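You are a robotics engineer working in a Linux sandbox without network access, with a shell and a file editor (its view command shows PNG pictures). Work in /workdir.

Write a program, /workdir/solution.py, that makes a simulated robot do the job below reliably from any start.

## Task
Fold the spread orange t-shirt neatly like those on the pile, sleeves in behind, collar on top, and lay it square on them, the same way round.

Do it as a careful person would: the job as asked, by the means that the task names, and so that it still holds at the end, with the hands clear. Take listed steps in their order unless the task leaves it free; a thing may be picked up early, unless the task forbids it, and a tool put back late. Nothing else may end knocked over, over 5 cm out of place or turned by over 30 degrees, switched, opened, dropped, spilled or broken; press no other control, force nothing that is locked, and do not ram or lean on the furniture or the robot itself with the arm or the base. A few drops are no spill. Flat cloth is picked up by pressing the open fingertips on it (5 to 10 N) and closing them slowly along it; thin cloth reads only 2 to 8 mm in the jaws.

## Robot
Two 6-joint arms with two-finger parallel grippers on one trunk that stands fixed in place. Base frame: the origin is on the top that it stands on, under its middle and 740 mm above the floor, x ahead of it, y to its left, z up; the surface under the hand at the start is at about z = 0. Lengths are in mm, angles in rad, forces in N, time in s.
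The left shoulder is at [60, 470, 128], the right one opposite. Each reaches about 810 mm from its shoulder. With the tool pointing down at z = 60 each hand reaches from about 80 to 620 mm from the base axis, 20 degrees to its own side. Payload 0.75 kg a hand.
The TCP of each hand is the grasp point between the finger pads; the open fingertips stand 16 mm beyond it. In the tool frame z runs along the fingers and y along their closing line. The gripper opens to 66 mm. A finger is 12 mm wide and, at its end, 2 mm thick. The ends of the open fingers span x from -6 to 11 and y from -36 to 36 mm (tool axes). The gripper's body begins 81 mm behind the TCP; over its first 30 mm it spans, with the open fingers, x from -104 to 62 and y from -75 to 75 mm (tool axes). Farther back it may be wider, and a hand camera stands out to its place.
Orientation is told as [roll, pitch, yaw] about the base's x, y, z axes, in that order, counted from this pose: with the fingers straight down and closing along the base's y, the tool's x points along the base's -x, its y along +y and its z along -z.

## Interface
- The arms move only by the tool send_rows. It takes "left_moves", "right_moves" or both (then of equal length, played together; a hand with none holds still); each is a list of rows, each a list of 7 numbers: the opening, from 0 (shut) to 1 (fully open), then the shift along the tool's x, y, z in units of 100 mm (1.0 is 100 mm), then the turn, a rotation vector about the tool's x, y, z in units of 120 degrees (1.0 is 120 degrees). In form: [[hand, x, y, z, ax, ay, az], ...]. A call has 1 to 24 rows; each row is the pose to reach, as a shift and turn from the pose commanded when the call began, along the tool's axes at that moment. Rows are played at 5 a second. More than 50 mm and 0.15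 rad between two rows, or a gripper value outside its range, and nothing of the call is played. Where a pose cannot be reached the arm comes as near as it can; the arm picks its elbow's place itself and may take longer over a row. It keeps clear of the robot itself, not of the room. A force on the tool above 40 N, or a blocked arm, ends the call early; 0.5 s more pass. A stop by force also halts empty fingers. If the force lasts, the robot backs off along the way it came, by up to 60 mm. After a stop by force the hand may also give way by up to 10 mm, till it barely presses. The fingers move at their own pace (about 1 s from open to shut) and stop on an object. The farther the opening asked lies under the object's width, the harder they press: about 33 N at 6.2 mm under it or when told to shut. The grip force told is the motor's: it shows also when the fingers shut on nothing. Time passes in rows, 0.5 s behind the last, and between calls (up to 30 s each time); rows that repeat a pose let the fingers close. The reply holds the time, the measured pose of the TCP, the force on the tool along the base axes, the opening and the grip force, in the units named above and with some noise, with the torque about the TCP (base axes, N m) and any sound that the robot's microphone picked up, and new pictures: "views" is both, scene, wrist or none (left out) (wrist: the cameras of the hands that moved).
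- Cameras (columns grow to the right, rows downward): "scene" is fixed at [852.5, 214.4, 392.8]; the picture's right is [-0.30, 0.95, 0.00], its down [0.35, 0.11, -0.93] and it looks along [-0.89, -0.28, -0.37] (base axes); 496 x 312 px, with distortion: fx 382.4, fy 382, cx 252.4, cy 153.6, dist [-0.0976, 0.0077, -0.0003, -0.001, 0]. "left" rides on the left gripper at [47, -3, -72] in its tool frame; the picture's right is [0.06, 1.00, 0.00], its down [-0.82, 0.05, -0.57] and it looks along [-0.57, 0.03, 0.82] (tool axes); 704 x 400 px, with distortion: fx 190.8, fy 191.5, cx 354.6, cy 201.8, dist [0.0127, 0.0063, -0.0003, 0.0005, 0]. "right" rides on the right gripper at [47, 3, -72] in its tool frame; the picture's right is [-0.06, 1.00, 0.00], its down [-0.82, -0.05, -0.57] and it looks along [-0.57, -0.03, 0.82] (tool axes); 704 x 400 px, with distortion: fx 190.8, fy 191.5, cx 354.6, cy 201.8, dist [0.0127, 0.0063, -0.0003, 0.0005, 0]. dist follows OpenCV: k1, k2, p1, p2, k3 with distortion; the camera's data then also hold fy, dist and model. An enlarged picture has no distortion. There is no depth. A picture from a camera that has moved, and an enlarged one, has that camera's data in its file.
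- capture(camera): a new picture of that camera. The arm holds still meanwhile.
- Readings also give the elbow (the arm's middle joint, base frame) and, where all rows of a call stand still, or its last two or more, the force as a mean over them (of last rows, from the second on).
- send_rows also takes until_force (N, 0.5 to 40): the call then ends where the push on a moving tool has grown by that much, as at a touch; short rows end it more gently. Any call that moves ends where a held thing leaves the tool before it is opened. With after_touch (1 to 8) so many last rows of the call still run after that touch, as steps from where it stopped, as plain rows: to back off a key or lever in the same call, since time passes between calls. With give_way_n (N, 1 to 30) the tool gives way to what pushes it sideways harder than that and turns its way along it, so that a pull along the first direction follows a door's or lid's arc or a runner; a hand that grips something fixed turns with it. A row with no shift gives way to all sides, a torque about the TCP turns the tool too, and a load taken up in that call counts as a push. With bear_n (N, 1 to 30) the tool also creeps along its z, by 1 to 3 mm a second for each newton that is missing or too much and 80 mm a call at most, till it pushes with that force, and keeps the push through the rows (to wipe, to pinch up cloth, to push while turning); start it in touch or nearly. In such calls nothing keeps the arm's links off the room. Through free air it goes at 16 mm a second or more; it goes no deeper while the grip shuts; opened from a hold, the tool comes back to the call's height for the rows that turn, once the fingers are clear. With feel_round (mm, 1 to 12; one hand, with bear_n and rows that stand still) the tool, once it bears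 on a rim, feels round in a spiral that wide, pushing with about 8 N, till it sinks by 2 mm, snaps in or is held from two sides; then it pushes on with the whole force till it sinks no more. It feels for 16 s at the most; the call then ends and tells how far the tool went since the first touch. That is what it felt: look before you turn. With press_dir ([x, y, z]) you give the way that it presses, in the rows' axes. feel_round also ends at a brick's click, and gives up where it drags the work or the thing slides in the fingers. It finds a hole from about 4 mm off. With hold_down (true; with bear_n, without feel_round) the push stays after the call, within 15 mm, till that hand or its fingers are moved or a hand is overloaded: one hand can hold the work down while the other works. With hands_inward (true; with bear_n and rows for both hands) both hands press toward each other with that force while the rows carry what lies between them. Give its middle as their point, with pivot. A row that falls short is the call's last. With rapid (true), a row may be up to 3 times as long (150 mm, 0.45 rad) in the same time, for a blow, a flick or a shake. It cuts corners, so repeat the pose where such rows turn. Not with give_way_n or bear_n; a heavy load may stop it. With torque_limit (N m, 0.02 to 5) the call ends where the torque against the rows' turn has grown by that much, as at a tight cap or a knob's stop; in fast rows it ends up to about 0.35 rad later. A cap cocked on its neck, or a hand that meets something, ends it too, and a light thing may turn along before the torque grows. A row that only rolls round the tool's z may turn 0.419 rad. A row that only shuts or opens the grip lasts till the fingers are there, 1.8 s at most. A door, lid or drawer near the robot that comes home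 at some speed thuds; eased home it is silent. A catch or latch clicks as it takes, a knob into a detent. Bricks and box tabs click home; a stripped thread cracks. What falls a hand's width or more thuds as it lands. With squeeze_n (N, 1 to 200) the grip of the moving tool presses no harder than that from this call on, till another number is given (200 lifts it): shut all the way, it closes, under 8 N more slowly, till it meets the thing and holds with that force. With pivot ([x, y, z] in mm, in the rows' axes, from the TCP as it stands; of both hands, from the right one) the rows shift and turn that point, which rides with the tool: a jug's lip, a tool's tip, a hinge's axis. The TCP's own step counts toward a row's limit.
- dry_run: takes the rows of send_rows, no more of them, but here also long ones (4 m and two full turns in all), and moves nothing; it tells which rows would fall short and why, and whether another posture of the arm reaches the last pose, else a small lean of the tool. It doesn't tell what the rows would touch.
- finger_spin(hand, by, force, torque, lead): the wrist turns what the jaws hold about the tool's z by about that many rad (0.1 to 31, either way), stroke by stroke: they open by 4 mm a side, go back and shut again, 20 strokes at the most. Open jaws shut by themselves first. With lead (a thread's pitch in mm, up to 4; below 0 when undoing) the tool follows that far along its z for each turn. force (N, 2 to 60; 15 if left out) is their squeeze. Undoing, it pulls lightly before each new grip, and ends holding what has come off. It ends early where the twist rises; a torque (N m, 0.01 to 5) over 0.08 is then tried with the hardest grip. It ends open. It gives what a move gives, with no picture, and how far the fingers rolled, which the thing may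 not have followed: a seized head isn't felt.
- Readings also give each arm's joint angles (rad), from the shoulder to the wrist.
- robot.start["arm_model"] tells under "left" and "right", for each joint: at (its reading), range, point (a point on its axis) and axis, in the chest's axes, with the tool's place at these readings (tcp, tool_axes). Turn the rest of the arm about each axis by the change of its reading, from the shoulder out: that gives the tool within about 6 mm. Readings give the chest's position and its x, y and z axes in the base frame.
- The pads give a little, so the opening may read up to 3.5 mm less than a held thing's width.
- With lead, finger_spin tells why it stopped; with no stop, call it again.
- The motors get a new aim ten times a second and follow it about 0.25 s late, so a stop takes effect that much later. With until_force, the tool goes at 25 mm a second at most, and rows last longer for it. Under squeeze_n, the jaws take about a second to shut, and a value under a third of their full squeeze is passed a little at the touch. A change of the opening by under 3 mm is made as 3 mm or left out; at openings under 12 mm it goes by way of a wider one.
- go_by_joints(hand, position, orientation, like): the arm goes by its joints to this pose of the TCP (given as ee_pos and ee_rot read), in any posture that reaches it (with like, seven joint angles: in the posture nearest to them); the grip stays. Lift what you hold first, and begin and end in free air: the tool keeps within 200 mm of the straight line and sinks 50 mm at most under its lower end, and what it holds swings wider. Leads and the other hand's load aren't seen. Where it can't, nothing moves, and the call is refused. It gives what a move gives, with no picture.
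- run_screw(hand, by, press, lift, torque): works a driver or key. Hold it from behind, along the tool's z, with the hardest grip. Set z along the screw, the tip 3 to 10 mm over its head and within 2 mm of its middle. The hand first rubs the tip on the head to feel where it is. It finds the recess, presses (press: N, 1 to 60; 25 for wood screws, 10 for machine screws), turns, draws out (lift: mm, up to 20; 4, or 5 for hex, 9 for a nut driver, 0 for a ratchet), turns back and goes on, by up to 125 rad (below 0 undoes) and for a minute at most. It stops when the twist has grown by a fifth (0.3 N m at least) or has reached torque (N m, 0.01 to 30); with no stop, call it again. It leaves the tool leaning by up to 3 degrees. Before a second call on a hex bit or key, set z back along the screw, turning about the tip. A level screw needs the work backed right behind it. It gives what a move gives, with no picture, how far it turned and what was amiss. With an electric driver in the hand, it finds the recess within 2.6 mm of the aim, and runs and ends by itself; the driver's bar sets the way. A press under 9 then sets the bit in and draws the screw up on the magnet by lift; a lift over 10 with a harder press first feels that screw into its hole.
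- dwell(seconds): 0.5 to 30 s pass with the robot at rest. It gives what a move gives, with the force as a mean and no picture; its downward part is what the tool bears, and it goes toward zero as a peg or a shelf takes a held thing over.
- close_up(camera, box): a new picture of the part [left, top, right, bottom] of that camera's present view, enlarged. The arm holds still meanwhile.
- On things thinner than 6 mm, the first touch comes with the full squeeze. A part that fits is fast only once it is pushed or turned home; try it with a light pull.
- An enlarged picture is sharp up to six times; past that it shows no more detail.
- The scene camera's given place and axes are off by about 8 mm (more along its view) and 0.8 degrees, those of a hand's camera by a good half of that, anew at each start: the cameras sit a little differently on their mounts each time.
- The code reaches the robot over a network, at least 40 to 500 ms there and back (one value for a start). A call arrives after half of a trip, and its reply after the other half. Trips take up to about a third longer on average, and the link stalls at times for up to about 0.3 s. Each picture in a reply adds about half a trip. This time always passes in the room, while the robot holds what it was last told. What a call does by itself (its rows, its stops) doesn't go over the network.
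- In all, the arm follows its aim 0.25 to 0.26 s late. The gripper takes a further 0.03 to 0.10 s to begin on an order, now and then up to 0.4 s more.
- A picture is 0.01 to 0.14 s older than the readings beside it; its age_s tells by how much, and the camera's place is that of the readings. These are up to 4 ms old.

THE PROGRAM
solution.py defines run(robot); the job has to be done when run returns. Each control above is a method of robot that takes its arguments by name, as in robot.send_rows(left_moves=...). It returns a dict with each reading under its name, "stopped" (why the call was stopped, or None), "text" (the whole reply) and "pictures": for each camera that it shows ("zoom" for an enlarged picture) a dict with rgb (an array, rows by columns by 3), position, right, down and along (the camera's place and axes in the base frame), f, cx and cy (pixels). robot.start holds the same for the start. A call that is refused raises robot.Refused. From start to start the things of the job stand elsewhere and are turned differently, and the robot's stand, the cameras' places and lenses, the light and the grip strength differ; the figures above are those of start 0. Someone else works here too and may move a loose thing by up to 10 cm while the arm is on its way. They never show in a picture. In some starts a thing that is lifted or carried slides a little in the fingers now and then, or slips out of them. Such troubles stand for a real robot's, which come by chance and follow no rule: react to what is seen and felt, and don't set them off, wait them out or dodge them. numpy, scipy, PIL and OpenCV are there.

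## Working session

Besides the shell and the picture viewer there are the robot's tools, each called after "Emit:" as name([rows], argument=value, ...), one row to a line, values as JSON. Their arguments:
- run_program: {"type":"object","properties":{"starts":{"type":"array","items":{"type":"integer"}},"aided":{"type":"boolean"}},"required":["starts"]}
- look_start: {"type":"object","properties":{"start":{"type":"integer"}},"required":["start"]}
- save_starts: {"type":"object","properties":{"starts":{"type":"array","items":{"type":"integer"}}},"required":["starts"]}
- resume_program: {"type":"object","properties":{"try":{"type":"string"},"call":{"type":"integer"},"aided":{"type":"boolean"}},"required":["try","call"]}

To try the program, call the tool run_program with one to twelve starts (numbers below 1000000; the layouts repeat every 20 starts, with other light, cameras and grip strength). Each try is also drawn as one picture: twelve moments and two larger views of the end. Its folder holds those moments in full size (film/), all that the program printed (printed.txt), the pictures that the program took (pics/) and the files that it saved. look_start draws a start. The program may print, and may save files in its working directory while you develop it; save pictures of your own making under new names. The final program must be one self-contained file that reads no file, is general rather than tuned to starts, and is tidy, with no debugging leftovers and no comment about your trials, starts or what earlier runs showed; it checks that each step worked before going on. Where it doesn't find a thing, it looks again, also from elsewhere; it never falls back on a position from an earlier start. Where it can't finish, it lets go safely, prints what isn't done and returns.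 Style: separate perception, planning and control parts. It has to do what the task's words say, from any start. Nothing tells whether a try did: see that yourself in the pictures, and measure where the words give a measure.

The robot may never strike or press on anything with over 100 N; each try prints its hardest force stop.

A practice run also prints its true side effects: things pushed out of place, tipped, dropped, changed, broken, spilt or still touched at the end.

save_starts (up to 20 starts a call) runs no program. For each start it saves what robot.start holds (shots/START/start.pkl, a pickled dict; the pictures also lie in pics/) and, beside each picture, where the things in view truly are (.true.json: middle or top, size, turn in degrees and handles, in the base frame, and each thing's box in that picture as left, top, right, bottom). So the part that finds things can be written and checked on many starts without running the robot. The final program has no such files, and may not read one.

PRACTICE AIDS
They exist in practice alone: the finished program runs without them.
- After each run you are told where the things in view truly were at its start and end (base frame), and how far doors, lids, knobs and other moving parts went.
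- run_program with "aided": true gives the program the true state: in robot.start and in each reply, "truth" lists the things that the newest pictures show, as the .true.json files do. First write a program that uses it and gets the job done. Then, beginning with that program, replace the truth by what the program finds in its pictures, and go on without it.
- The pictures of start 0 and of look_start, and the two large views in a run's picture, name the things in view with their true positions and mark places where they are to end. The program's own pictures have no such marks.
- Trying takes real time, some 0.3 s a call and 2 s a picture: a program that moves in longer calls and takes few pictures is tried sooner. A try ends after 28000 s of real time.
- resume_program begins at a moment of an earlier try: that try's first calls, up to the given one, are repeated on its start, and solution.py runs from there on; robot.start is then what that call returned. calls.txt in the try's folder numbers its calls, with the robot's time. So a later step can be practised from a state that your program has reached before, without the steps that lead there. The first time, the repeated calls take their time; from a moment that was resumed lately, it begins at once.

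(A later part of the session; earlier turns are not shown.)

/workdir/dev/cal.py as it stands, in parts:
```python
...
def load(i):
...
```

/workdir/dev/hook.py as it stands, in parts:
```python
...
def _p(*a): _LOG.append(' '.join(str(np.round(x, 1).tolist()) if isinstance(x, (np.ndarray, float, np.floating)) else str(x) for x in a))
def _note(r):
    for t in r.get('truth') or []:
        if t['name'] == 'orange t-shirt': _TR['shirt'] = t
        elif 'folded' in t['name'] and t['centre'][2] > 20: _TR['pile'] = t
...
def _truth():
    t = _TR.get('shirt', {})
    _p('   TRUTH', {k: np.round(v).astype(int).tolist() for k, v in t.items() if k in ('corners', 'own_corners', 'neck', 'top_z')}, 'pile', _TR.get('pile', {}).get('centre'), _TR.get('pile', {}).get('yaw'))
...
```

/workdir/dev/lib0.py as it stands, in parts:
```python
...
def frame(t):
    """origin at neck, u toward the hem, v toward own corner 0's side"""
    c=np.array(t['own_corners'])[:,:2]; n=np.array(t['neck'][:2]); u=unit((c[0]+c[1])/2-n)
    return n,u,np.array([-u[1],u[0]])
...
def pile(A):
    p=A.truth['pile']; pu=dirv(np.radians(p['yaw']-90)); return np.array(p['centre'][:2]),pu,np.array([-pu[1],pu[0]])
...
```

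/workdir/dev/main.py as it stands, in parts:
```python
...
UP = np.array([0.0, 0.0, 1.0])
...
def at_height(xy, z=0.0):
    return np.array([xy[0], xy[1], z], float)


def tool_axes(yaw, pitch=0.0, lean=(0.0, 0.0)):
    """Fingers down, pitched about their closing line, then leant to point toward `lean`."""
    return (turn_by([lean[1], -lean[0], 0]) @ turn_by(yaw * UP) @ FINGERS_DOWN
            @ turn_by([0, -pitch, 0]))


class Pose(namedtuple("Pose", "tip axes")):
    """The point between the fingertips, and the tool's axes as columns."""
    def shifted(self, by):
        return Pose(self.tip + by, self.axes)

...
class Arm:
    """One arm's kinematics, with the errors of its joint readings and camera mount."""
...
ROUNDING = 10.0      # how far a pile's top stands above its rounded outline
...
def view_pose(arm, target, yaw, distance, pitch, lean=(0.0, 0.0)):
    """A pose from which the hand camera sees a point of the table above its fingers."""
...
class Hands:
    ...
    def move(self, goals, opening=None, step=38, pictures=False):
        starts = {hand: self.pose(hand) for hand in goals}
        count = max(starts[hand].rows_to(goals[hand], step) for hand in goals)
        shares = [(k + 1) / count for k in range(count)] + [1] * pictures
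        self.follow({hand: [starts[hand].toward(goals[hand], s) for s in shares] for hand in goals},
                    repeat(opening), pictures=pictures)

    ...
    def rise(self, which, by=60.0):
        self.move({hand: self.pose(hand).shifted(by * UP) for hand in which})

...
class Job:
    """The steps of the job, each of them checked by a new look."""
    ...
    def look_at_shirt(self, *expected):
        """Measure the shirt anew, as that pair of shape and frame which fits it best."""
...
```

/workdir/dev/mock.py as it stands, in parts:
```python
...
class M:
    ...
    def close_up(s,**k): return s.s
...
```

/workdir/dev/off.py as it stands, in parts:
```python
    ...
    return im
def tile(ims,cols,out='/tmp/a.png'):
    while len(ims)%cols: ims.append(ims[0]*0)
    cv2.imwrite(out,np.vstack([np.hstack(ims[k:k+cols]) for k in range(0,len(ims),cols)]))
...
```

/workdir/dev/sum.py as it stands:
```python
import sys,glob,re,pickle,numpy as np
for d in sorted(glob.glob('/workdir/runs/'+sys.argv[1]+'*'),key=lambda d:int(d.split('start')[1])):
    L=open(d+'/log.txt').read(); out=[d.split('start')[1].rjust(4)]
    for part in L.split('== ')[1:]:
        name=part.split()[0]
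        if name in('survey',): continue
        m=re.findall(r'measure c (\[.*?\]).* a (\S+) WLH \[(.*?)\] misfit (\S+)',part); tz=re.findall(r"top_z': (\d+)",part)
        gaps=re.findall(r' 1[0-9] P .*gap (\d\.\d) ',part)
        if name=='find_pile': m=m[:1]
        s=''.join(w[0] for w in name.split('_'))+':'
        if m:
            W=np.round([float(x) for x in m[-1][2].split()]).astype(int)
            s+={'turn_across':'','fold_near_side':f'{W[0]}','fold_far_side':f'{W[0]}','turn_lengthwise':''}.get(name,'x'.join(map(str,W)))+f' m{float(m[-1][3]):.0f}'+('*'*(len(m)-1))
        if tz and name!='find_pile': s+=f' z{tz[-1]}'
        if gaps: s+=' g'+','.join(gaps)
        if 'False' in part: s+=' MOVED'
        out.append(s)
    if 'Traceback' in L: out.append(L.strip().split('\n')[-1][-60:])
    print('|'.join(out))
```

```bash
cd /workdir; ls runs/044_start200 runs/044_start200/pics | head -80; ls runs/044_start200/film; cat dev/m.py dev/top.py
```

```text
runs/044_start200:
calls.txt
film
film.png
pics
printed.txt
solution.py

runs/044_start200/pics:
000_left.json
000_left.png
000_right.json
000_right.png
000_scene.json
000_scene.png
001_left.json
001_left.png
001_right.json
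001_right.png
002_left.json
002_left.png
002_right.json
002_right.png
004_left.json
004_left.png
004_right.json
004_right.png
005_left.json
005_left.png
005_right.json
005_right.png
007_left.json
007_left.png
007_right.json
007_right.png
008_left.json
008_left.png
008_right.json
008_right.png
010_left.json
010_left.png
010_right.json
010_right.png
011_left.json
011_left.png
011_right.json
011_right.png
013_left.json
013_left.png
013_right.json
013_right.png
014_right.json
014_right.png
016_left.json
016_left.png
016_right.json
016_right.png
022_left.json
022_left.png
022_right.json
022_right.png
023_left.json
023_left.png
023_right.json
023_right.png
032_left.json
032_left.png
032_right.json
032_right.png
033_left.json
033_left.png
033_right.json
033_right.png
042_left.json
042_left.png
042_right.json
042_right.png
043_left.json
043_left.png
043_right.json
00_0s.png
01_13s.png
02_36s.png
03_46s.png
04_60s.png
05_74s.png
06_95s.png
07_108s.png
08_125s.png
09_141s.png
10_167s.png
11_183s.png
import sys,cv2,numpy as np
# m.py out cols width files...
out,cols,w=sys.argv[1],int(sys.argv[2]),int(sys.argv[3])
ims=[]
for f in sys.argv[4:]:
    im=cv2.imread(f); h=int(im.shape[0]*w/im.shape[1]); im=cv2.resize(im,(w,h),interpolation=cv2.INTER_AREA if w<im.shape[1] else cv2.INTER_CUBIC)
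    lab='/'.join(f.split('/')[-3:]).replace('/pics','').replace('.png','').replace('runs/','')
    cv2.putText(im,lab,(3,13),0,0.42,(0,0,0),3);cv2.putText(im,lab,(3,13),0,0.42,(0,255,255),1); ims.append(im)
H=max(i.shape[0] for i in ims)
ims=[np.pad(i,((0,H-i.shape[0]),(0,0),(0,0))) for i in ims]
while len(ims)%cols: ims.append(np.zeros_like(ims[0]))
cv2.imwrite(out,np.vstack([np.hstack(ims[k:k+cols]) for k in range(0,len(ims),cols)]))
from off import *
# top.py run [index from the end] starts...
ims=[]; k=int(sys.argv[2])
for s in sys.argv[3:] or sorted([d.split('start')[1] for d in glob.glob('/workdir/runs/'+sys.argv[1]+'_*')],key=int):
    R=Run(f'{sys.argv[1]}_start{s}'); f=[f for f in R.files if 'right' in f][k]; v=R.view(f); g=R.garment(-1,'pile')
    ims.append(ortho(v,g.centre,62,150,1.55,g,False))
tile(ims,4)
```

View /workdir/runs/044_start200/film.png

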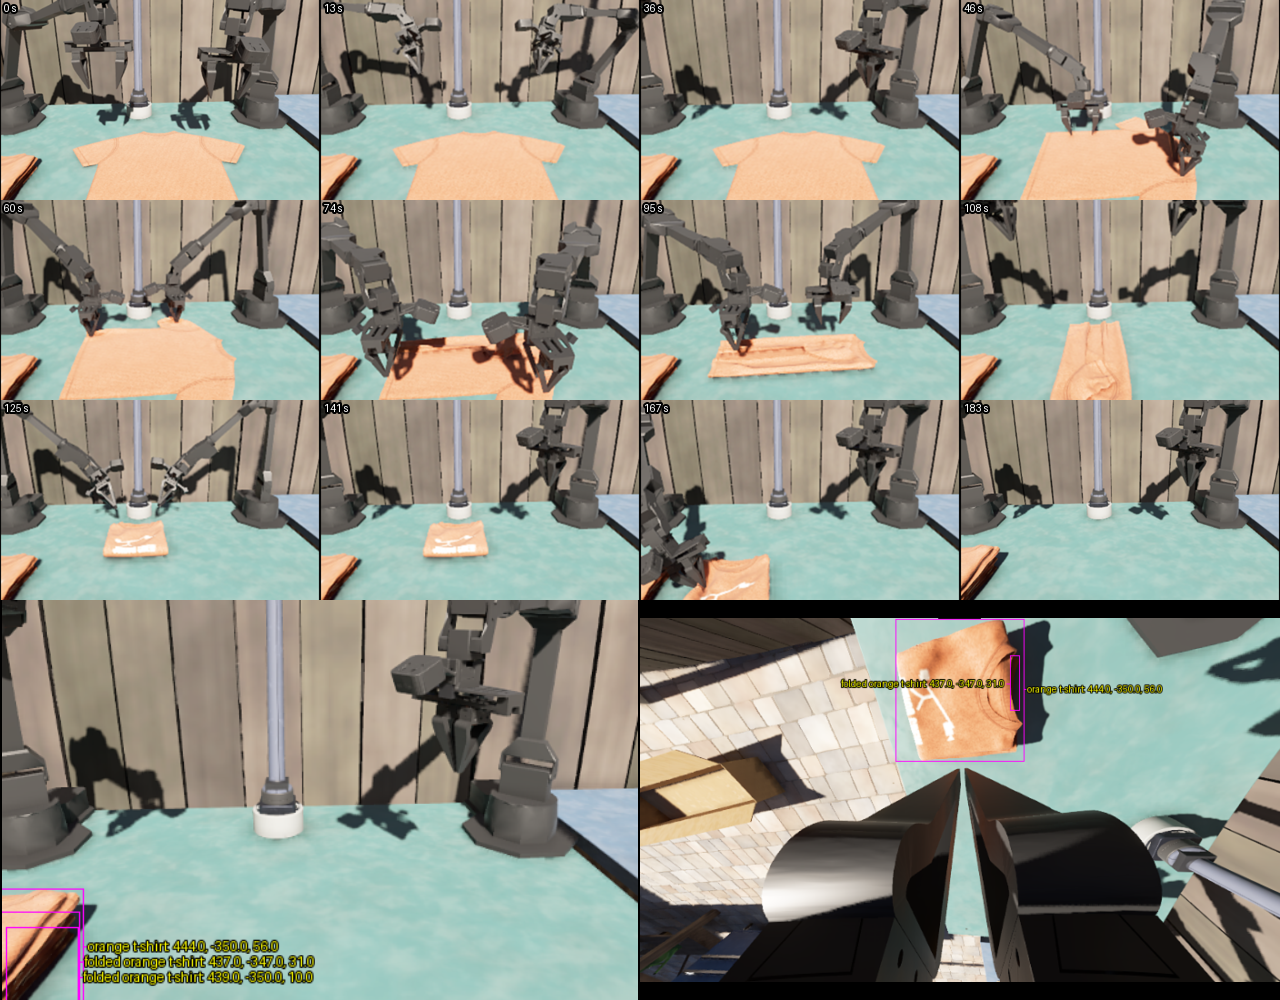

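```bash
cd /workdir; cat > dev/fin.py <<'E'
import sys,glob,cv2,numpy as np
# fin.py run index : crops of the last hand-camera views
ims=[]
for d in sorted(glob.glob('/workdir/runs/'+sys.argv[1]+'_*'),key=lambda d:int(d.split('start')[1])):
    f=sorted(glob.glob(d+'/pics/*right.png'))[int(sys.argv[2])]; im=cv2.imread(f)
    b,g,r=cv2.split(im.astype(float)); m=((r-.75*g-.25*b)/(im.max(2)+12.)>.12).astype(np.uint8); m[200:]=0; m[:,:230]=0; m[:,480:]=0
    n,l,st,c=cv2.connectedComponentsWithStats(m); k=1+np.argmax(st[1:,4]); x,y=c[k]
    M=np.array([[2.4,0,225-2.4*x],[0,2.4,225-2.4*y]]); o=cv2.warpAffine(im,M,(450,450),flags=cv2.INTER_CUBIC)
    cv2.putText(o,d.split('start')[1],(4,18),0,.6,(0,255,255),2); ims.append(o)
while len(ims)%4: ims.append(ims[0]*0)
cv2.imwrite('/tmp/a.png',np.vstack([np.hstack(ims[k:k+4]) for k in range(0,len(ims),4)]))
E
python3 dev/fin.py 044 -2
```

```text
(no output)
```

View /tmp/a.png

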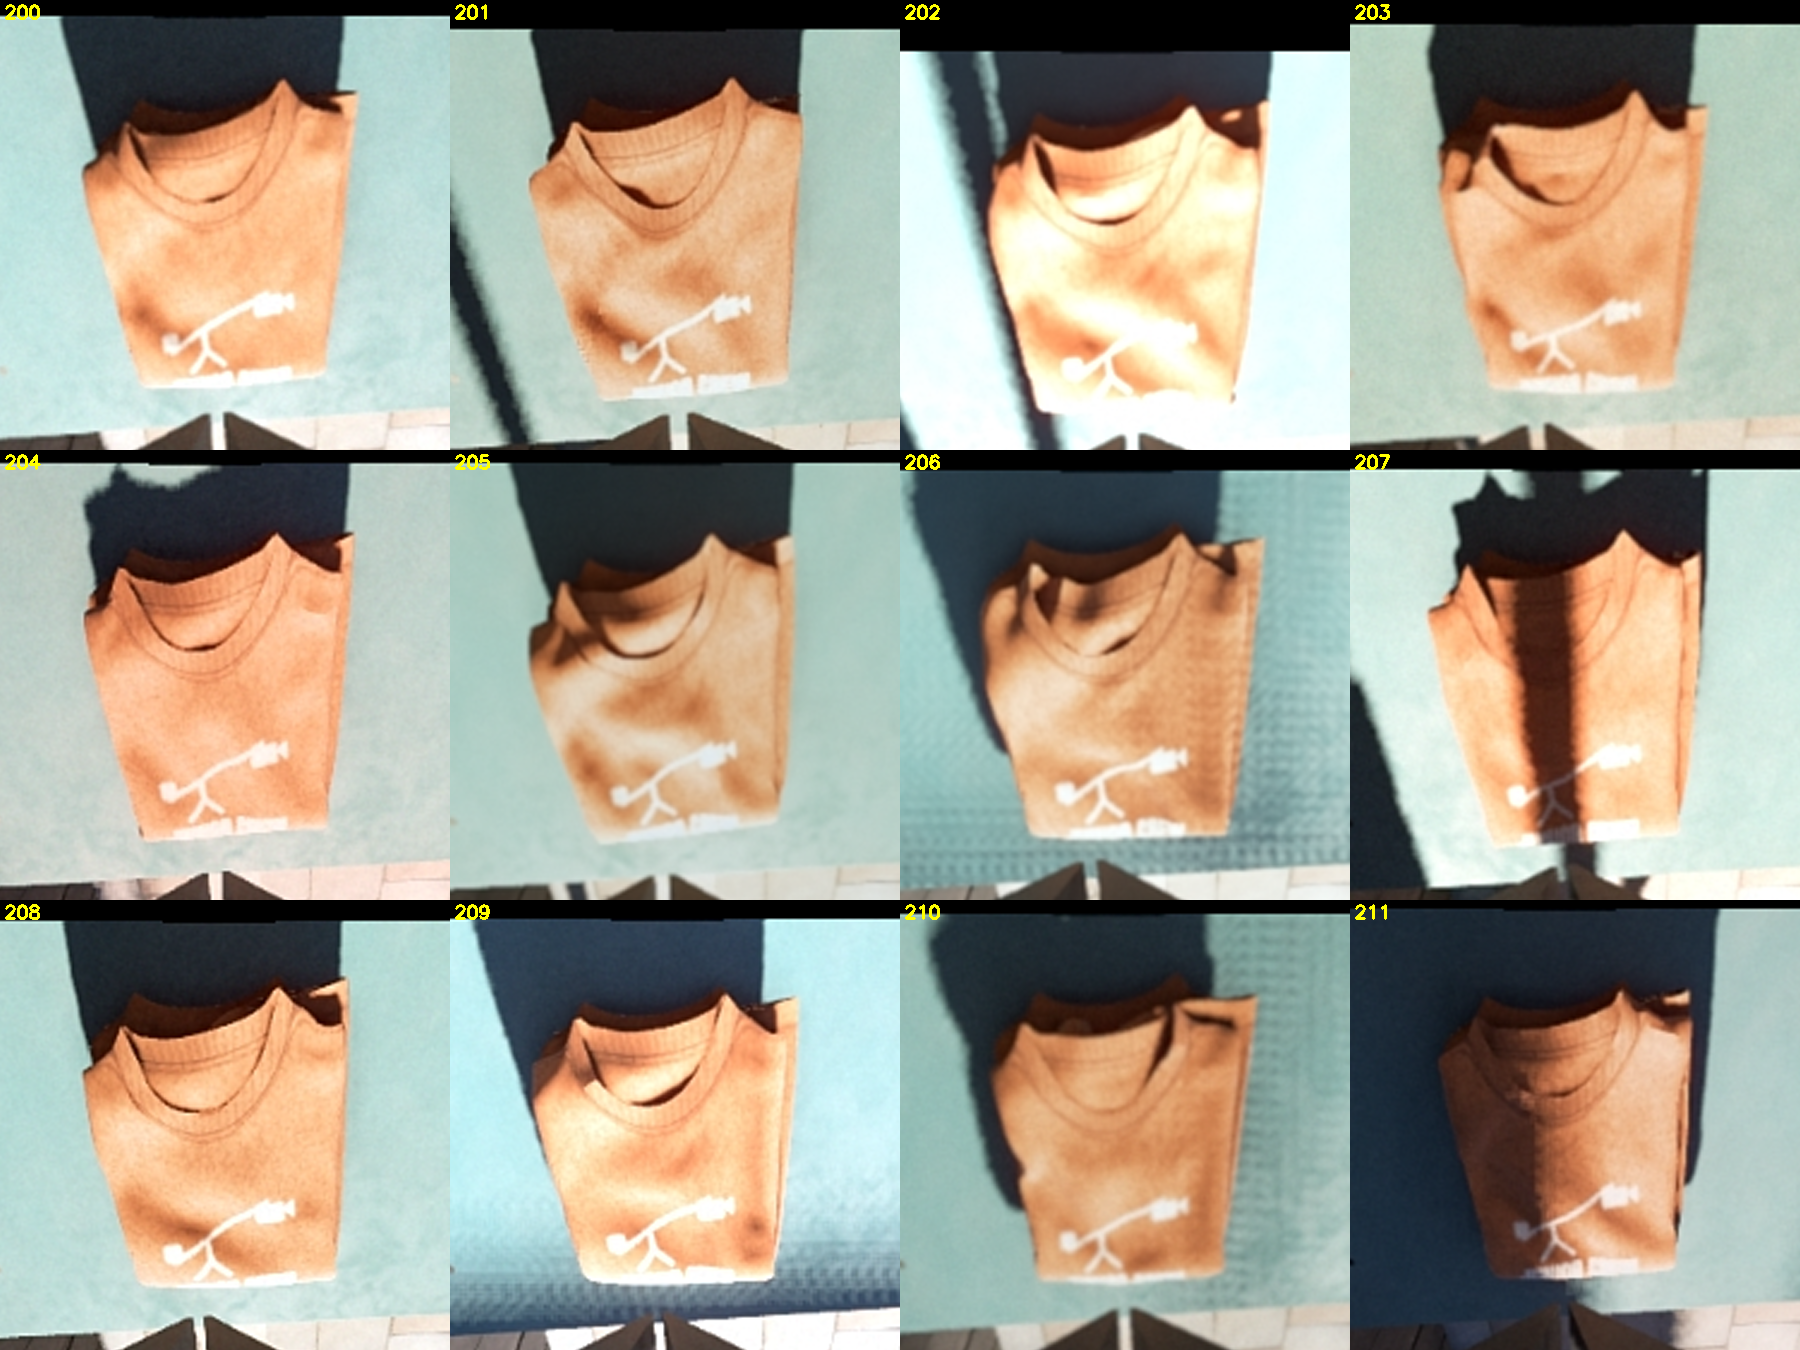

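```bash
cd /workdir; python3 dev/sum.py 041; cat dev/mk.py; sed -n '/== fold_in_half/,$p' runs/041_start9/log.txt | cut -c1-220
```

```text
   0|fp:177x213x36 m8|ta: m6 z8|fns:181 m4 z30 g3.2,3.8|ffs:177 m4 z26 g3.5,2.9|tl: m5 z25|fih:180x217x23 m7 z36 g3.8,5.4|ba:179x214x23 m9 z36|lop:192x214x59 m17* z85 g6.7|KeyError: 'right_ee_rot'
   2|fp:177x212x35 m7|ta: m6 z8|fns:177 m8 z29 g3.2,3.2|ffs:178 m9 z24 g3.2,3.2|tl: m8 z22|fih:185x204x23 m7 z35 g5.0,3.2|ba:184x208x23 m6 z35|lop:183x207x58 m17* z80 g7.2|KeyError: 'right_ee_rot'
   3|fp:176x215x37 m14|ta: m5 z7|fns:173 m6 z28 g4.4,5.5|ffs:177 m5 z24 g4.1,3.0|tl: m5 z24|fih:178x219x23 m10 z43 g3.3,3.3|ba:177x220x23 m13 z42|lop:180x212x59 m13* z86 g6.7|KeyError: 'right_ee_rot'
   5|fp:178x219x34 m13|ta: m2 z7|fns:178 m7 z32 g3.1,3.1|ffs:179 m4 z33 g3.1,2.8|tl: m5 z32|fih:180x215x23 m10 z38 g4.2,4.5|ba:182x221x23 m7 z37|lop:191x217x55 m21* z90 g5.2|KeyError: 'right_ee_rot'
   6|fp:181x217x30 m10|ta: m5 z8|fns:184 m5 z29 g4.4,2.8|ffs:178 m4 z25 g3.5,3.2|tl: m6 z24|fih:182x215x23 m8 z36 g3.7,3.7|ba:181x219x23 m10 z36|lop:197x211x53 m19* z82 g6.9|KeyError: 'right_ee_rot'
   7|fp:178x217x33 m11|ta: m5 z8|fns:182 m3 z27 g4.1,5.1|ffs:181 m4 z29 g3.7,6.2|tl: m6 z28|fih:186x222x23 m8 z36 g4.6,3.9|ba:183x216x23 m14 z31|lop:188x216x56 m17* z81 g6.2|KeyError: 'right_ee_rot'
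   8|fp:178x215x34 m12|ta: m4 z8|fns:188 m5 z24 g4.5,5.6|ffs:181 m5 z29 g2.8,5.9|tl: m7 z28|fih:187x215x23 m9 z36 g4.5,4.9|ba:185x215x23 m10 z36|lop:188x211x56 m15* z83 g7.7|KeyError: 'right_ee_rot'
   9|fp:180x218x30 m10|ta: m7 z8|fns:182 m4 z25 g3.2,3.2|ffs:182 m3 z28 g3.6,6.4|tl: m6 z29|fih:188x218x23 m8 z35 g6.0,4.4|ba:185x218x23 m10 z33|lop:192x213x52 m17* z85 g8.0|KeyError: 'right_ee_rot'
  10|fp:177x211x35 m11|ta: m9 z7|fns:174 m4 z32 g4.1,5.0|ffs:173 m4 z35 g2.8,5.9|tl: m6 z39|fih:185x209x23 m8 z40 g4.9,4.3|ba:182x210x23 m7 z36|lop:183x209x58 m12* z79 g6.1|KeyError: 'right_ee_rot'
  12|fp:178x217x34 m11|ta: m8 z9|fns:184 m8 z26 g3.4,3.4|ffs:185 m6 z26 g3.8,5.9|tl: m6 z25|fih:193x213x23 m8 z37 g4.2,3.1|ba:191x210x23 m7 z33|lop:192x217x57 m11* z78 g7.3|KeyError: 'right_ee_rot'
  13|fp:180x213x31 m19|ta: m4 z7|fns:180 m8 z25 g4.4,5.0|ffs:185 m7 z26 g3.6,4.8|tl: m6 z26|fih:187x207x23 m9 z39 g4.0,3.6|ba:187x203x23 m12 z38|lop:195x205x54 m20* z81 g7.0|KeyError: 'right_ee_rot'
  46|fp:178x219x35 m13|ta: m3 z8|fns:175 m5 z26 g3.3,3.0|ffs:178 m4 z30 g3.3,3.6|tl: m5 z27|fih:181x216x23 m9 z37 g4.2,3.6|ba:183x213x23 m16 z37|lop:202x198x58 m29* z85 g6.9|KeyError: 'right_ee_rot'
import sys,ast,pickle
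def mk(var,extra=''):
    V=[(pickle.load(open(f'/workdir/shots/{k}/start.pkl','rb'))['pictures']['scene']['position'].tolist(),v) for k,v in var.items()]
    assert len({tuple(v[0]) for v in V})==len(V)
    src=open('/workdir/dev/main.py').read()+open('/workdir/dev/hook.py').read()+f"CFG=dict(VAR={V!r},{extra})\n"
    ast.parse(src); open('/workdir/solution.py','w').write(src); print(list(var))
== fold_in_half
  115.5 l 12 - [533.2, 69.1, 70.0] err [-0.7, -4.6, 10.9] F [-5.8, 4.3, -0.9] gap 53.6 
  115.5 r 12 - [537.8, -65.5, 70.0] err [0.2, -3.3, -2.5] F [-5.3, -3.1, 0.2] gap 53.6 
still_there True cpu 0.0
  117.4 l 4 - [533.2, 69.1, 2.6] err [-0.5, -1.6, 4.1] F [1.1, 0.3, 1.8] gap 53.6 
  117.4 r 4 - [537.8, -65.5, 2.5] err [1.3, -2.0, 4.2] F [-3.8, -5.6, 13.0] gap 51.6 
  120.8 l 13 P [506.2, 69.0, 2.6] err [7.1, -0.2, 2.9] F [5.3, -3.2, 7.2] gap 6.0 
  120.8 r 13 P [510.8, -65.6, 2.5] err [4.6, 0.7, 4.2] F [4.8, 2.2, 6.9] gap 4.4 
  122.6 l 5 - [419.8, 71.5, 99.0] err [-0.5, 0.8, -11.6] F [2.7, -2.7, 0.1] gap 5.2 
  122.6 r 5 - [424.4, -69.1, 99.0] err [-3.4, 1.7, -9.8] F [3.0, 2.0, -0.9] gap 4.0 
  125.7 l 11 - [160.7, 70.1, 28.0] err [4.6, 0.7, 2.5] F [1.2, -0.9, 1.6] gap 4.8 
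  125.7 r 11 - [165.4, -70.4, 28.0] err [3.5, -0.2, 2.1] F [0.5, 0.1, 1.2] gap 4.0 
  129.0 l 12 - [130.7, 70.0, 82.0] err [2.2, 0.1, 4.4] F [0.5, -0.2, -1.7] gap 32.0 
  129.0 r 12 - [135.4, -70.6, 82.0] err [0.7, 0.8, 4.1] F [0.0, 0.0, -1.2] gap 32.0 
  133.4 r 18 - [122.4, -63.1, 376.4] err [-2.2, -0.7, 2.9] F [0.1, -4.4, -3.4] gap 4.0 
  133.4 l 18 - [300.0, 250.0, 200.0] err [-2.1, 0.0, -0.5] F [-2.1, 2.2, -1.7] gap 3.6 
  137.7 r 15 - [150.2, -40.0, 325.1] err [-3.6, 0.8, -2.4] F [0.3, -0.2, -0.6] gap 4.0 
search [134.  -8.] 0.03 score 0.81 cpu 0.0
search [535. -24.] -3.21 score 0.41 cpu 0.0
measure c [221.8  -5. ] neck [128.8  -9.4] a 2.7 WLH [187.7 218.2  23. ] misfit 8.5 ext [-14. -96.] [210. 102.] cpu 0.1
   TRUTH {'corners': [[322, 90, 20], [113, 79, 4], [119, -107, 7], [329, -89, 14]], 'top_z': 35, 'own_corners': [[117, -44, 17], [120, 22, 14], [227, -22, 9], [236, 9, 4]], 'neck': [133, -2, 13]} pile [437.0, -297.0, 31.
== bring_alongside
  140.6 r 9 - [233.4, -4.5, 70.0] err [0.7, -0.6, -0.3] F [-0.3, -1.1, 1.0] gap 66.0 
still_there True cpu 0.0
  142.4 r 4 - [233.4, -4.5, 5.0] err [0.9, -0.6, 2.8] F [-0.9, -1.3, 4.5] gap 66.0 
  145.8 r 13 P [456.7, -49.6, 5.0] err [-5.1, 10.2, 2.0] F [-5.4, -2.5, 7.0] gap 65.6 
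  147.0 r 2 - [456.7, -49.6, 65.0] err [-4.9, -1.1, -17.6] F [0.3, 0.5, -1.8] gap 66.0 
  150.0 r 11 - [321.0, -103.4, 366.3] err [2.9, -3.5, 16.9] F [-0.2, 2.2, 1.8] gap 3.6 
  150.0 l 11 - [300.0, 250.0, 200.0] err [-0.7, -0.5, 0.8] F [-1.2, 0.4, -0.6] gap 3.6 
  154.2 r 15 - [341.3, -74.3, 316.5] err [3.3, 0.1, 9.3] F [-0.8, -1.2, -0.9] gap 3.6 
search [348. -52.] 0.13 score 0.89 cpu 0.0
search [262. -49.] 0.05 score 0.34 cpu 0.0
measure c [437.6 -42.2] neck [344.9 -48.7] a 4.0 WLH [185.1 217.7  23. ] misfit 10.2 ext [-15. -95.] [211. 102.] cpu 0.1
   TRUTH {'corners': [[538, 54, 20], [328, 41, 3], [335, -145, 6], [546, -125, 13]], 'top_z': 33, 'own_corners': [[333, -83, 17], [336, -15, 12], [441, -59, 10], [453, -28, 5]], 'neck': [349, -41, 9]} pile [437.0, -297.0
== lay_on_pile
  158.1 r 14 - [379.7, -293.9, 384.6] err [0.9, -1.6, 5.7] F [1.0, 1.3, -0.3] gap 3.6 
  158.1 l 14 - [300.0, 250.0, 200.0] err [0.2, -0.5, 0.9] F [-1.4, 0.6, 0.0] gap 3.6 
  162.2 r 15 - [398.2, -253.3, 327.7] err [1.3, -2.6, 1.2] F [-0.2, -1.2, 0.7] gap 3.6 
search [ 347. -298.] 0.03 score 0.84 cpu 0.0
measure c [ 442.3 -294.1] neck [ 349.6 -297.4] a 2.1 WLH [180.2 217.5  29.5] misfit 10.8 ext [-18. -94.] [213.  95.] cpu 0.1
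  166.1 r 14 - [453.6, -126.1, 74.1] err [-1.8, -0.4, 0.5] F [0.5, 0.6, 1.8] gap 55.2 
still_there True cpu 0.0
  167.9 r 4 - [453.6, -126.1, 9.1] err [0.5, -0.8, 2.0] F [0.2, 0.5, 0.0] gap 55.2 
  171.3 r 13 P [452.6, -99.9, 5.0] err [3.2, 2.2, 0.6] F [1.0, -1.9, 10.2] gap 8.0 
  173.2 r 5 - [453.5, -123.2, 97.9] err [-1.1, -0.1, -10.0] F [0.0, 0.1, -1.8] gap 7.2 
  178.1 r 20 - [456.3, -376.2, 55.5] err [-2.6, 5.9, 3.6] F [-0.3, 0.8, 1.0] gap 7.2 
  180.7 r 9 - [458.4, -436.2, 115.5] err [1.5, 4.1, 2.3] F [1.0, -0.4, -1.8] gap 26.4 
  183.5 r 10 - [378.8, -294.1, 384.6] err [-1.8, 1.1, -0.7] F [-2.7, -1.9, -2.3] gap 2.4 
  183.5 l 10 - [300.0, 250.0, 200.0] err [0.5, -0.6, 0.4] F [0.1, 0.0, 0.5] gap 3.6 
  187.9 r 15 - [397.3, -253.4, 327.7] err [1.3, -0.2, -0.4] F [0.4, 1.2, 1.0] gap 2.4 
search [ 357. -288.] 0.04 score 0.48 cpu 0.0
search [ 227. -103.] 0.67 score 0.11 cpu 0.0
measure c [ 444.6 -292.1] neck [ 354.4 -299.6] a 4.7 WLH [192.2 213.   52.4] misfit 16.7 ext [ -21. -106.] [214. 103.] cpu 0.1
   TRUTH {'corners': [[536, -201, 65], [328, -209, 47], [364, -387, 79], [541, -377, 60]], 'top_z': 85, 'own_corners': [[342, -345, 49], [335, -264, 53], [439, -314, 52], [451, -283, 46]], 'neck': [350, -303, 60]} pile [
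  191.6 r 13 - [382.1, -293.1, 194.3] err [-0.8, 0.5, 1.2] F [2.7, 1.3, 0.7] gap 2.4 
Traceback (most recent call last):
  File "solution.py", line 1074, in run
    if CFG.get('gauge'): _gauge(job)
                         ~~~~~~^^^^^
  File "solution.py", line 1043, in _gauge
    place, axes = View(arm, H.reading('right'), pic, True).camera()
                            ~~~~~~~~~^^^^^^^^^
  File "solution.py", line 671, in reading
    axes = Rotation.from_euler("xyz", self.reply[hand + "_ee_rot"]).as_matrix() @ FINGERS_DOWN
                                      ~~~~~~~~~~^^^^^^^^^^^^^^^^^^
KeyError: 'right_ee_rot'
```

```bash
cd /workdir; cat > dev/x4.py <<'E'

def _side(job):
    H=job.hands; c=job.pile.centre
    H.move({'right':view_pose(job.arms['right'],c+[15,-40],0,480,.15)},3)
    H.move({'left':view_pose(job.arms['left'],c+[30,-110],-1.25,520,1.2)},3)
    _note(H.robot.close_up(camera='left',box=[270,50,440,145])); _truth()
    H.move({'left':Pose(np.array([300.,250,200]),tool_axes(-1))},3)
def _pat(job):
    H=job.hands; P=job.pile
    _side(job); zs=[_TR['shirt']['top_z']]; cs=[_TR['shirt']['centre']]
    for u,v,yaw in ((-58,-48,0),(5,-55,-.8),(70,-48,0),(70,45,0),(-58,45,0),(0,10,-.8)):
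        xy=P.centre+u*P.frame.u+v*P.frame.v; p=Pose(at_height(xy,P.shape.height+ROUNDING+7),tool_axes(yaw))
        H.move({'right':p.shifted(60*UP)},45); H.move({'right':p},step=18); H.rise(['right'],60)
        _note(H.robot.capture(camera='right')); zs.append(_TR['shirt']['top_z']); cs.append(_TR['shirt']['centre'])
    _p('PATS',np.array(zs),np.array(cs)[:,2],np.array(cs[-1])-cs[0])
    _side(job); job.look_at_shirt()
Job.pat=_pat
E
(cat dev/main.py dev/x4.py dev/hook.py; echo "_STEPS.append('pat'); CFG=dict(zoom=0)") > solution.py; cd dev; python3 - <<'E'
from main import *
import pickle
s=pickle.load(open('/workdir/shots/0/start.pkl','rb'))
a=Arm(s['arm_model']['left'],np.array(s['chest position']))
for y in (-297,-347): 
    p=view_pose(a,np.array([470.,y-110]),-1.25,520,1.2); print(p)
    cam=p.tip+p.axes@[47,0,-88]; d=p.axes.T@(np.array([440,y,60])-cam); R=np.array([[.06,1,0],[-.82,.05,-.57],[-.57,.03,.82]]); q=R@d; print(q[:2]/q[2]*191+[354,202], q[2])
E
```

```text
Pose(tip=array([340.09042972, -16.02809694, 132.49194152]), axes=array([[-0.1142595 ,  0.94898462,  0.29389277],
       [ 0.34387194,  0.31532236, -0.88449076],
       [-0.93203909,  0.        , -0.36235775]]))
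[354.49743782 124.13656065] 371.60477662991457
Pose(tip=array([340.09042972, -66.02809694, 132.49194152]), axes=array([[-0.1142595 ,  0.94898462,  0.29389277],
       [ 0.34387194,  0.31532236, -0.88449076],
       [-0.93203909,  0.        , -0.36235775]]))
[354.49743782 124.13656065] 371.60477662991457
```

```bash
cd /workdir; sed -i 's/-1.25,520,1.2)},3)/-1.25,520,1.2)},66)/; s/box=\[270,50,440,145\]/box=[280,85,430,170]/' dev/x4.py; (cat dev/main.py dev/x4.py dev/hook.py; echo "_STEPS.append('pat'); CFG=dict(zoom=0)") > solution.py; python3 -c "import solution"
```

```text
(no output)
```

Emit:
run_program(starts=[201,202,205,206,210,5], aided=true)

```text
start 201: the program ran to its end; ended at 224 s after 94 calls; force stops 0; side effects: none; picture: runs/045_start201/film.png
truly, at the start (base frame, mm): orange t-shirt middle [364.0, 116.0, 2.0], its own corners (two of the hem, then the upper outer ends) [[574.0, 309.0, 2.0], [613.0, -22.0, 2.0], [280.0, -147.0, 3.0], [220.0, 354.0, 3.0]], the middle of its top edge [163.0, 93.0, 2.0], 100% lying open; folded orange t-shirt middle [437.0, -297.0, 31.0], turned 91.0 degrees; folded orange t-shirt middle [439.0, -300.0, 10.0], turned 89.0 degrees
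truly, at the end (base frame, mm): orange t-shirt middle [451.0, -298.0, 54.0], its own corners (two of the hem, then the upper outer ends) [[349.0, -311.0, 58.0], [349.0, -268.0, 54.0], [438.0, -325.0, 55.0], [425.0, -246.0, 51.0]], the middle of its top edge [348.0, -305.0, 60.0], 25% lying open; folded orange t-shirt middle [437.0, -297.0, 31.0], turned 91.0 degrees; folded orange t-shirt middle [439.0, -300.0, 10.0], turned 89.0 degrees

start 202: the program ran to its end; ended at 260 s after 93 calls; force stops 0; side effects: none; picture: runs/045_start202/film.png
truly, at the start (base frame, mm): orange t-shirt middle [356.0, 129.0, 2.0], its own corners (two of the hem, then the upper outer ends) [[594.0, 286.0, 2.0], [580.0, -47.0, 2.0], [231.0, -118.0, 3.0], [252.0, 386.0, 3.0]], the middle of its top edge [153.0, 138.0, 2.0], 100% lying open; folded orange t-shirt middle [437.0, -297.0, 31.0], turned 91.0 degrees; folded orange t-shirt middle [439.0, -300.0, 10.0], turned 89.0 degrees
truly, at the end (base frame, mm): orange t-shirt middle [446.0, -296.0, 52.0], its own corners (two of the hem, then the upper outer ends) [[340.0, -344.0, 48.0], [340.0, -251.0, 52.0], [432.0, -323.0, 50.0], [435.0, -275.0, 46.0]], the middle of its top edge [343.0, -299.0, 58.0], 28% lying open; folded orange t-shirt middle [437.0, -298.0, 31.0], turned 91.0 degrees; folded orange t-shirt middle [439.0, -300.0, 10.0], turned 89.0 degrees

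start 205: the program ran to its end; ended at 226 s after 94 calls; force stops 0; side effects: none; picture: runs/045_start205/film.png
truly, at the start (base frame, mm): orange t-shirt middle [352.0, 139.0, 2.0], its own corners (two of the hem, then the upper outer ends) [[577.0, 314.0, 2.0], [590.0, -18.0, 2.0], [247.0, -118.0, 3.0], [227.0, 386.0, 3.0]], the middle of its top edge [149.0, 131.0, 2.0], 100% lying open; folded orange t-shirt middle [437.0, -297.0, 31.0], turned 91.0 degrees; folded orange t-shirt middle [439.0, -300.0, 10.0], turned 89.0 degrees
truly, at the end (base frame, mm): orange t-shirt middle [449.0, -299.0, 53.0], its own corners (two of the hem, then the upper outer ends) [[347.0, -326.0, 58.0], [341.0, -252.0, 52.0], [428.0, -328.0, 57.0], [476.0, -314.0, 46.0]], the middle of its top edge [348.0, -303.0, 58.0], 27% lying open; folded orange t-shirt middle [437.0, -300.0, 31.0], turned 91.0 degrees; folded orange t-shirt middle [439.0, -300.0, 10.0], turned 89.0 degrees

start 206: the program ran to its end; ended at 219 s after 92 calls; force stops 0; side effects: none; picture: runs/045_start206/film.png
truly, at the start (base frame, mm): orange t-shirt middle [390.0, 55.0, 2.0], its own corners (two of the hem, then the upper outer ends) [[623.0, 219.0, 2.0], [619.0, -114.0, 2.0], [272.0, -196.0, 3.0], [278.0, 309.0, 3.0]], the middle of its top edge [187.0, 58.0, 2.0], 100% lying open; folded orange t-shirt middle [437.0, -347.0, 31.0], turned 91.0 degrees; folded orange t-shirt middle [439.0, -350.0, 10.0], turned 89.0 degrees
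truly, at the end (base frame, mm): orange t-shirt middle [448.0, -350.0, 53.0], its own corners (two of the hem, then the upper outer ends) [[349.0, -389.0, 44.0], [338.0, -306.0, 58.0], [434.0, -384.0, 55.0], [442.0, -318.0, 46.0]], the middle of its top edge [345.0, -356.0, 52.0], 28% lying open; folded orange t-shirt middle [437.0, -348.0, 31.0], turned 91.0 degrees; folded orange t-shirt middle [439.0, -350.0, 10.0], turned 89.0 degrees

start 210: the program ran to its end; ended at 233 s after 93 calls; force stops 0; side effects: none; picture: runs/045_start210/film.png
truly, at the start (base frame, mm): orange t-shirt middle [332.0, 112.0, 2.0], its own corners (two of the hem, then the upper outer ends) [[581.0, 251.0, 2.0], [543.0, -80.0, 2.0], [189.0, -126.0, 3.0], [246.0, 375.0, 3.0]], the middle of its top edge [130.0, 135.0, 2.0], 100% lying open; folded orange t-shirt middle [437.0, -297.0, 31.0], turned 91.0 degrees; folded orange t-shirt middle [439.0, -300.0, 10.0], turned 89.0 degrees
truly, at the end (base frame, mm): orange t-shirt middle [447.0, -298.0, 53.0], its own corners (two of the hem, then the upper outer ends) [[349.0, -327.0, 48.0], [339.0, -259.0, 52.0], [434.0, -341.0, 54.0], [429.0, -247.0, 50.0]], the middle of its top edge [344.0, -303.0, 48.0], 27% lying open; folded orange t-shirt middle [437.0, -297.0, 31.0], turned 91.0 degrees; folded orange t-shirt middle [439.0, -300.0, 10.0], turned 89.0 degrees

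start 5: the program ran to its end; ended at 238 s after 94 calls; force stops 0; side effects: none; picture: runs/045_start5/film.png
truly, at the start (base frame, mm): orange t-shirt middle [352.0, 139.0, 2.0], its own corners (two of the hem, then the upper outer ends) [[577.0, 314.0, 2.0], [590.0, -18.0, 2.0], [247.0, -118.0, 3.0], [227.0, 386.0, 3.0]], the middle of its top edge [149.0, 131.0, 2.0], 100% lying open; folded orange t-shirt middle [437.0, -297.0, 31.0], turned 91.0 degrees; folded orange t-shirt middle [439.0, -300.0, 10.0], turned 89.0 degrees
truly, at the end (base frame, mm): orange t-shirt middle [446.0, -297.0, 53.0], its own corners (two of the hem, then the upper outer ends) [[341.0, -326.0, 49.0], [336.0, -258.0, 52.0], [429.0, -329.0, 55.0], [453.0, -302.0, 47.0]], the middle of its top edge [343.0, -303.0, 56.0], 28% lying open; folded orange t-shirt middle [437.0, -302.0, 31.0], turned 91.0 degrees; folded orange t-shirt middle [439.0, -301.0, 10.0], turned 89.0 degrees
```

```bash
cd /workdir; grep PATS runs/045*/log.txt; python3 dev/m.py /tmp/a.png 2 700 runs/045_start*/pics/*zoom.png
```

```text
runs/045_start201/log.txt:PATS [87.0, 87.0, 87.0, 87.0, 77.0, 77.0, 77.0] [56.0, 55.0, 55.0, 54.0, 54.0, 54.0, 54.0] [0.0, 0.0, -2.0]
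runs/045_start202/log.txt:PATS [83.0, 74.0, 74.0, 72.0, 71.0, 71.0, 71.0] [54.0, 53.0, 53.0, 53.0, 52.0, 52.0, 52.0] [0.0, 0.0, -2.0]
runs/045_start205/log.txt:PATS [81.0, 80.0, 79.0, 74.0, 73.0, 73.0, 72.0] [55.0, 54.0, 54.0, 53.0, 53.0, 53.0, 53.0] [0.0, 0.0, -2.0]
runs/045_start206/log.txt:PATS [85.0, 81.0, 80.0, 77.0, 77.0, 77.0, 77.0] [55.0, 54.0, 54.0, 53.0, 53.0, 53.0, 53.0] [0.0, 0.0, -2.0]
runs/045_start210/log.txt:PATS [82.0, 79.0, 79.0, 73.0, 71.0, 71.0, 71.0] [55.0, 54.0, 54.0, 53.0, 53.0, 53.0, 53.0] [0.0, 0.0, -2.0]
runs/045_start5/log.txt:PATS [79.0, 75.0, 74.0, 74.0, 71.0, 71.0, 71.0] [55.0, 54.0, 54.0, 53.0, 53.0, 53.0, 53.0] [0.0, 0.0, -2.0]
```

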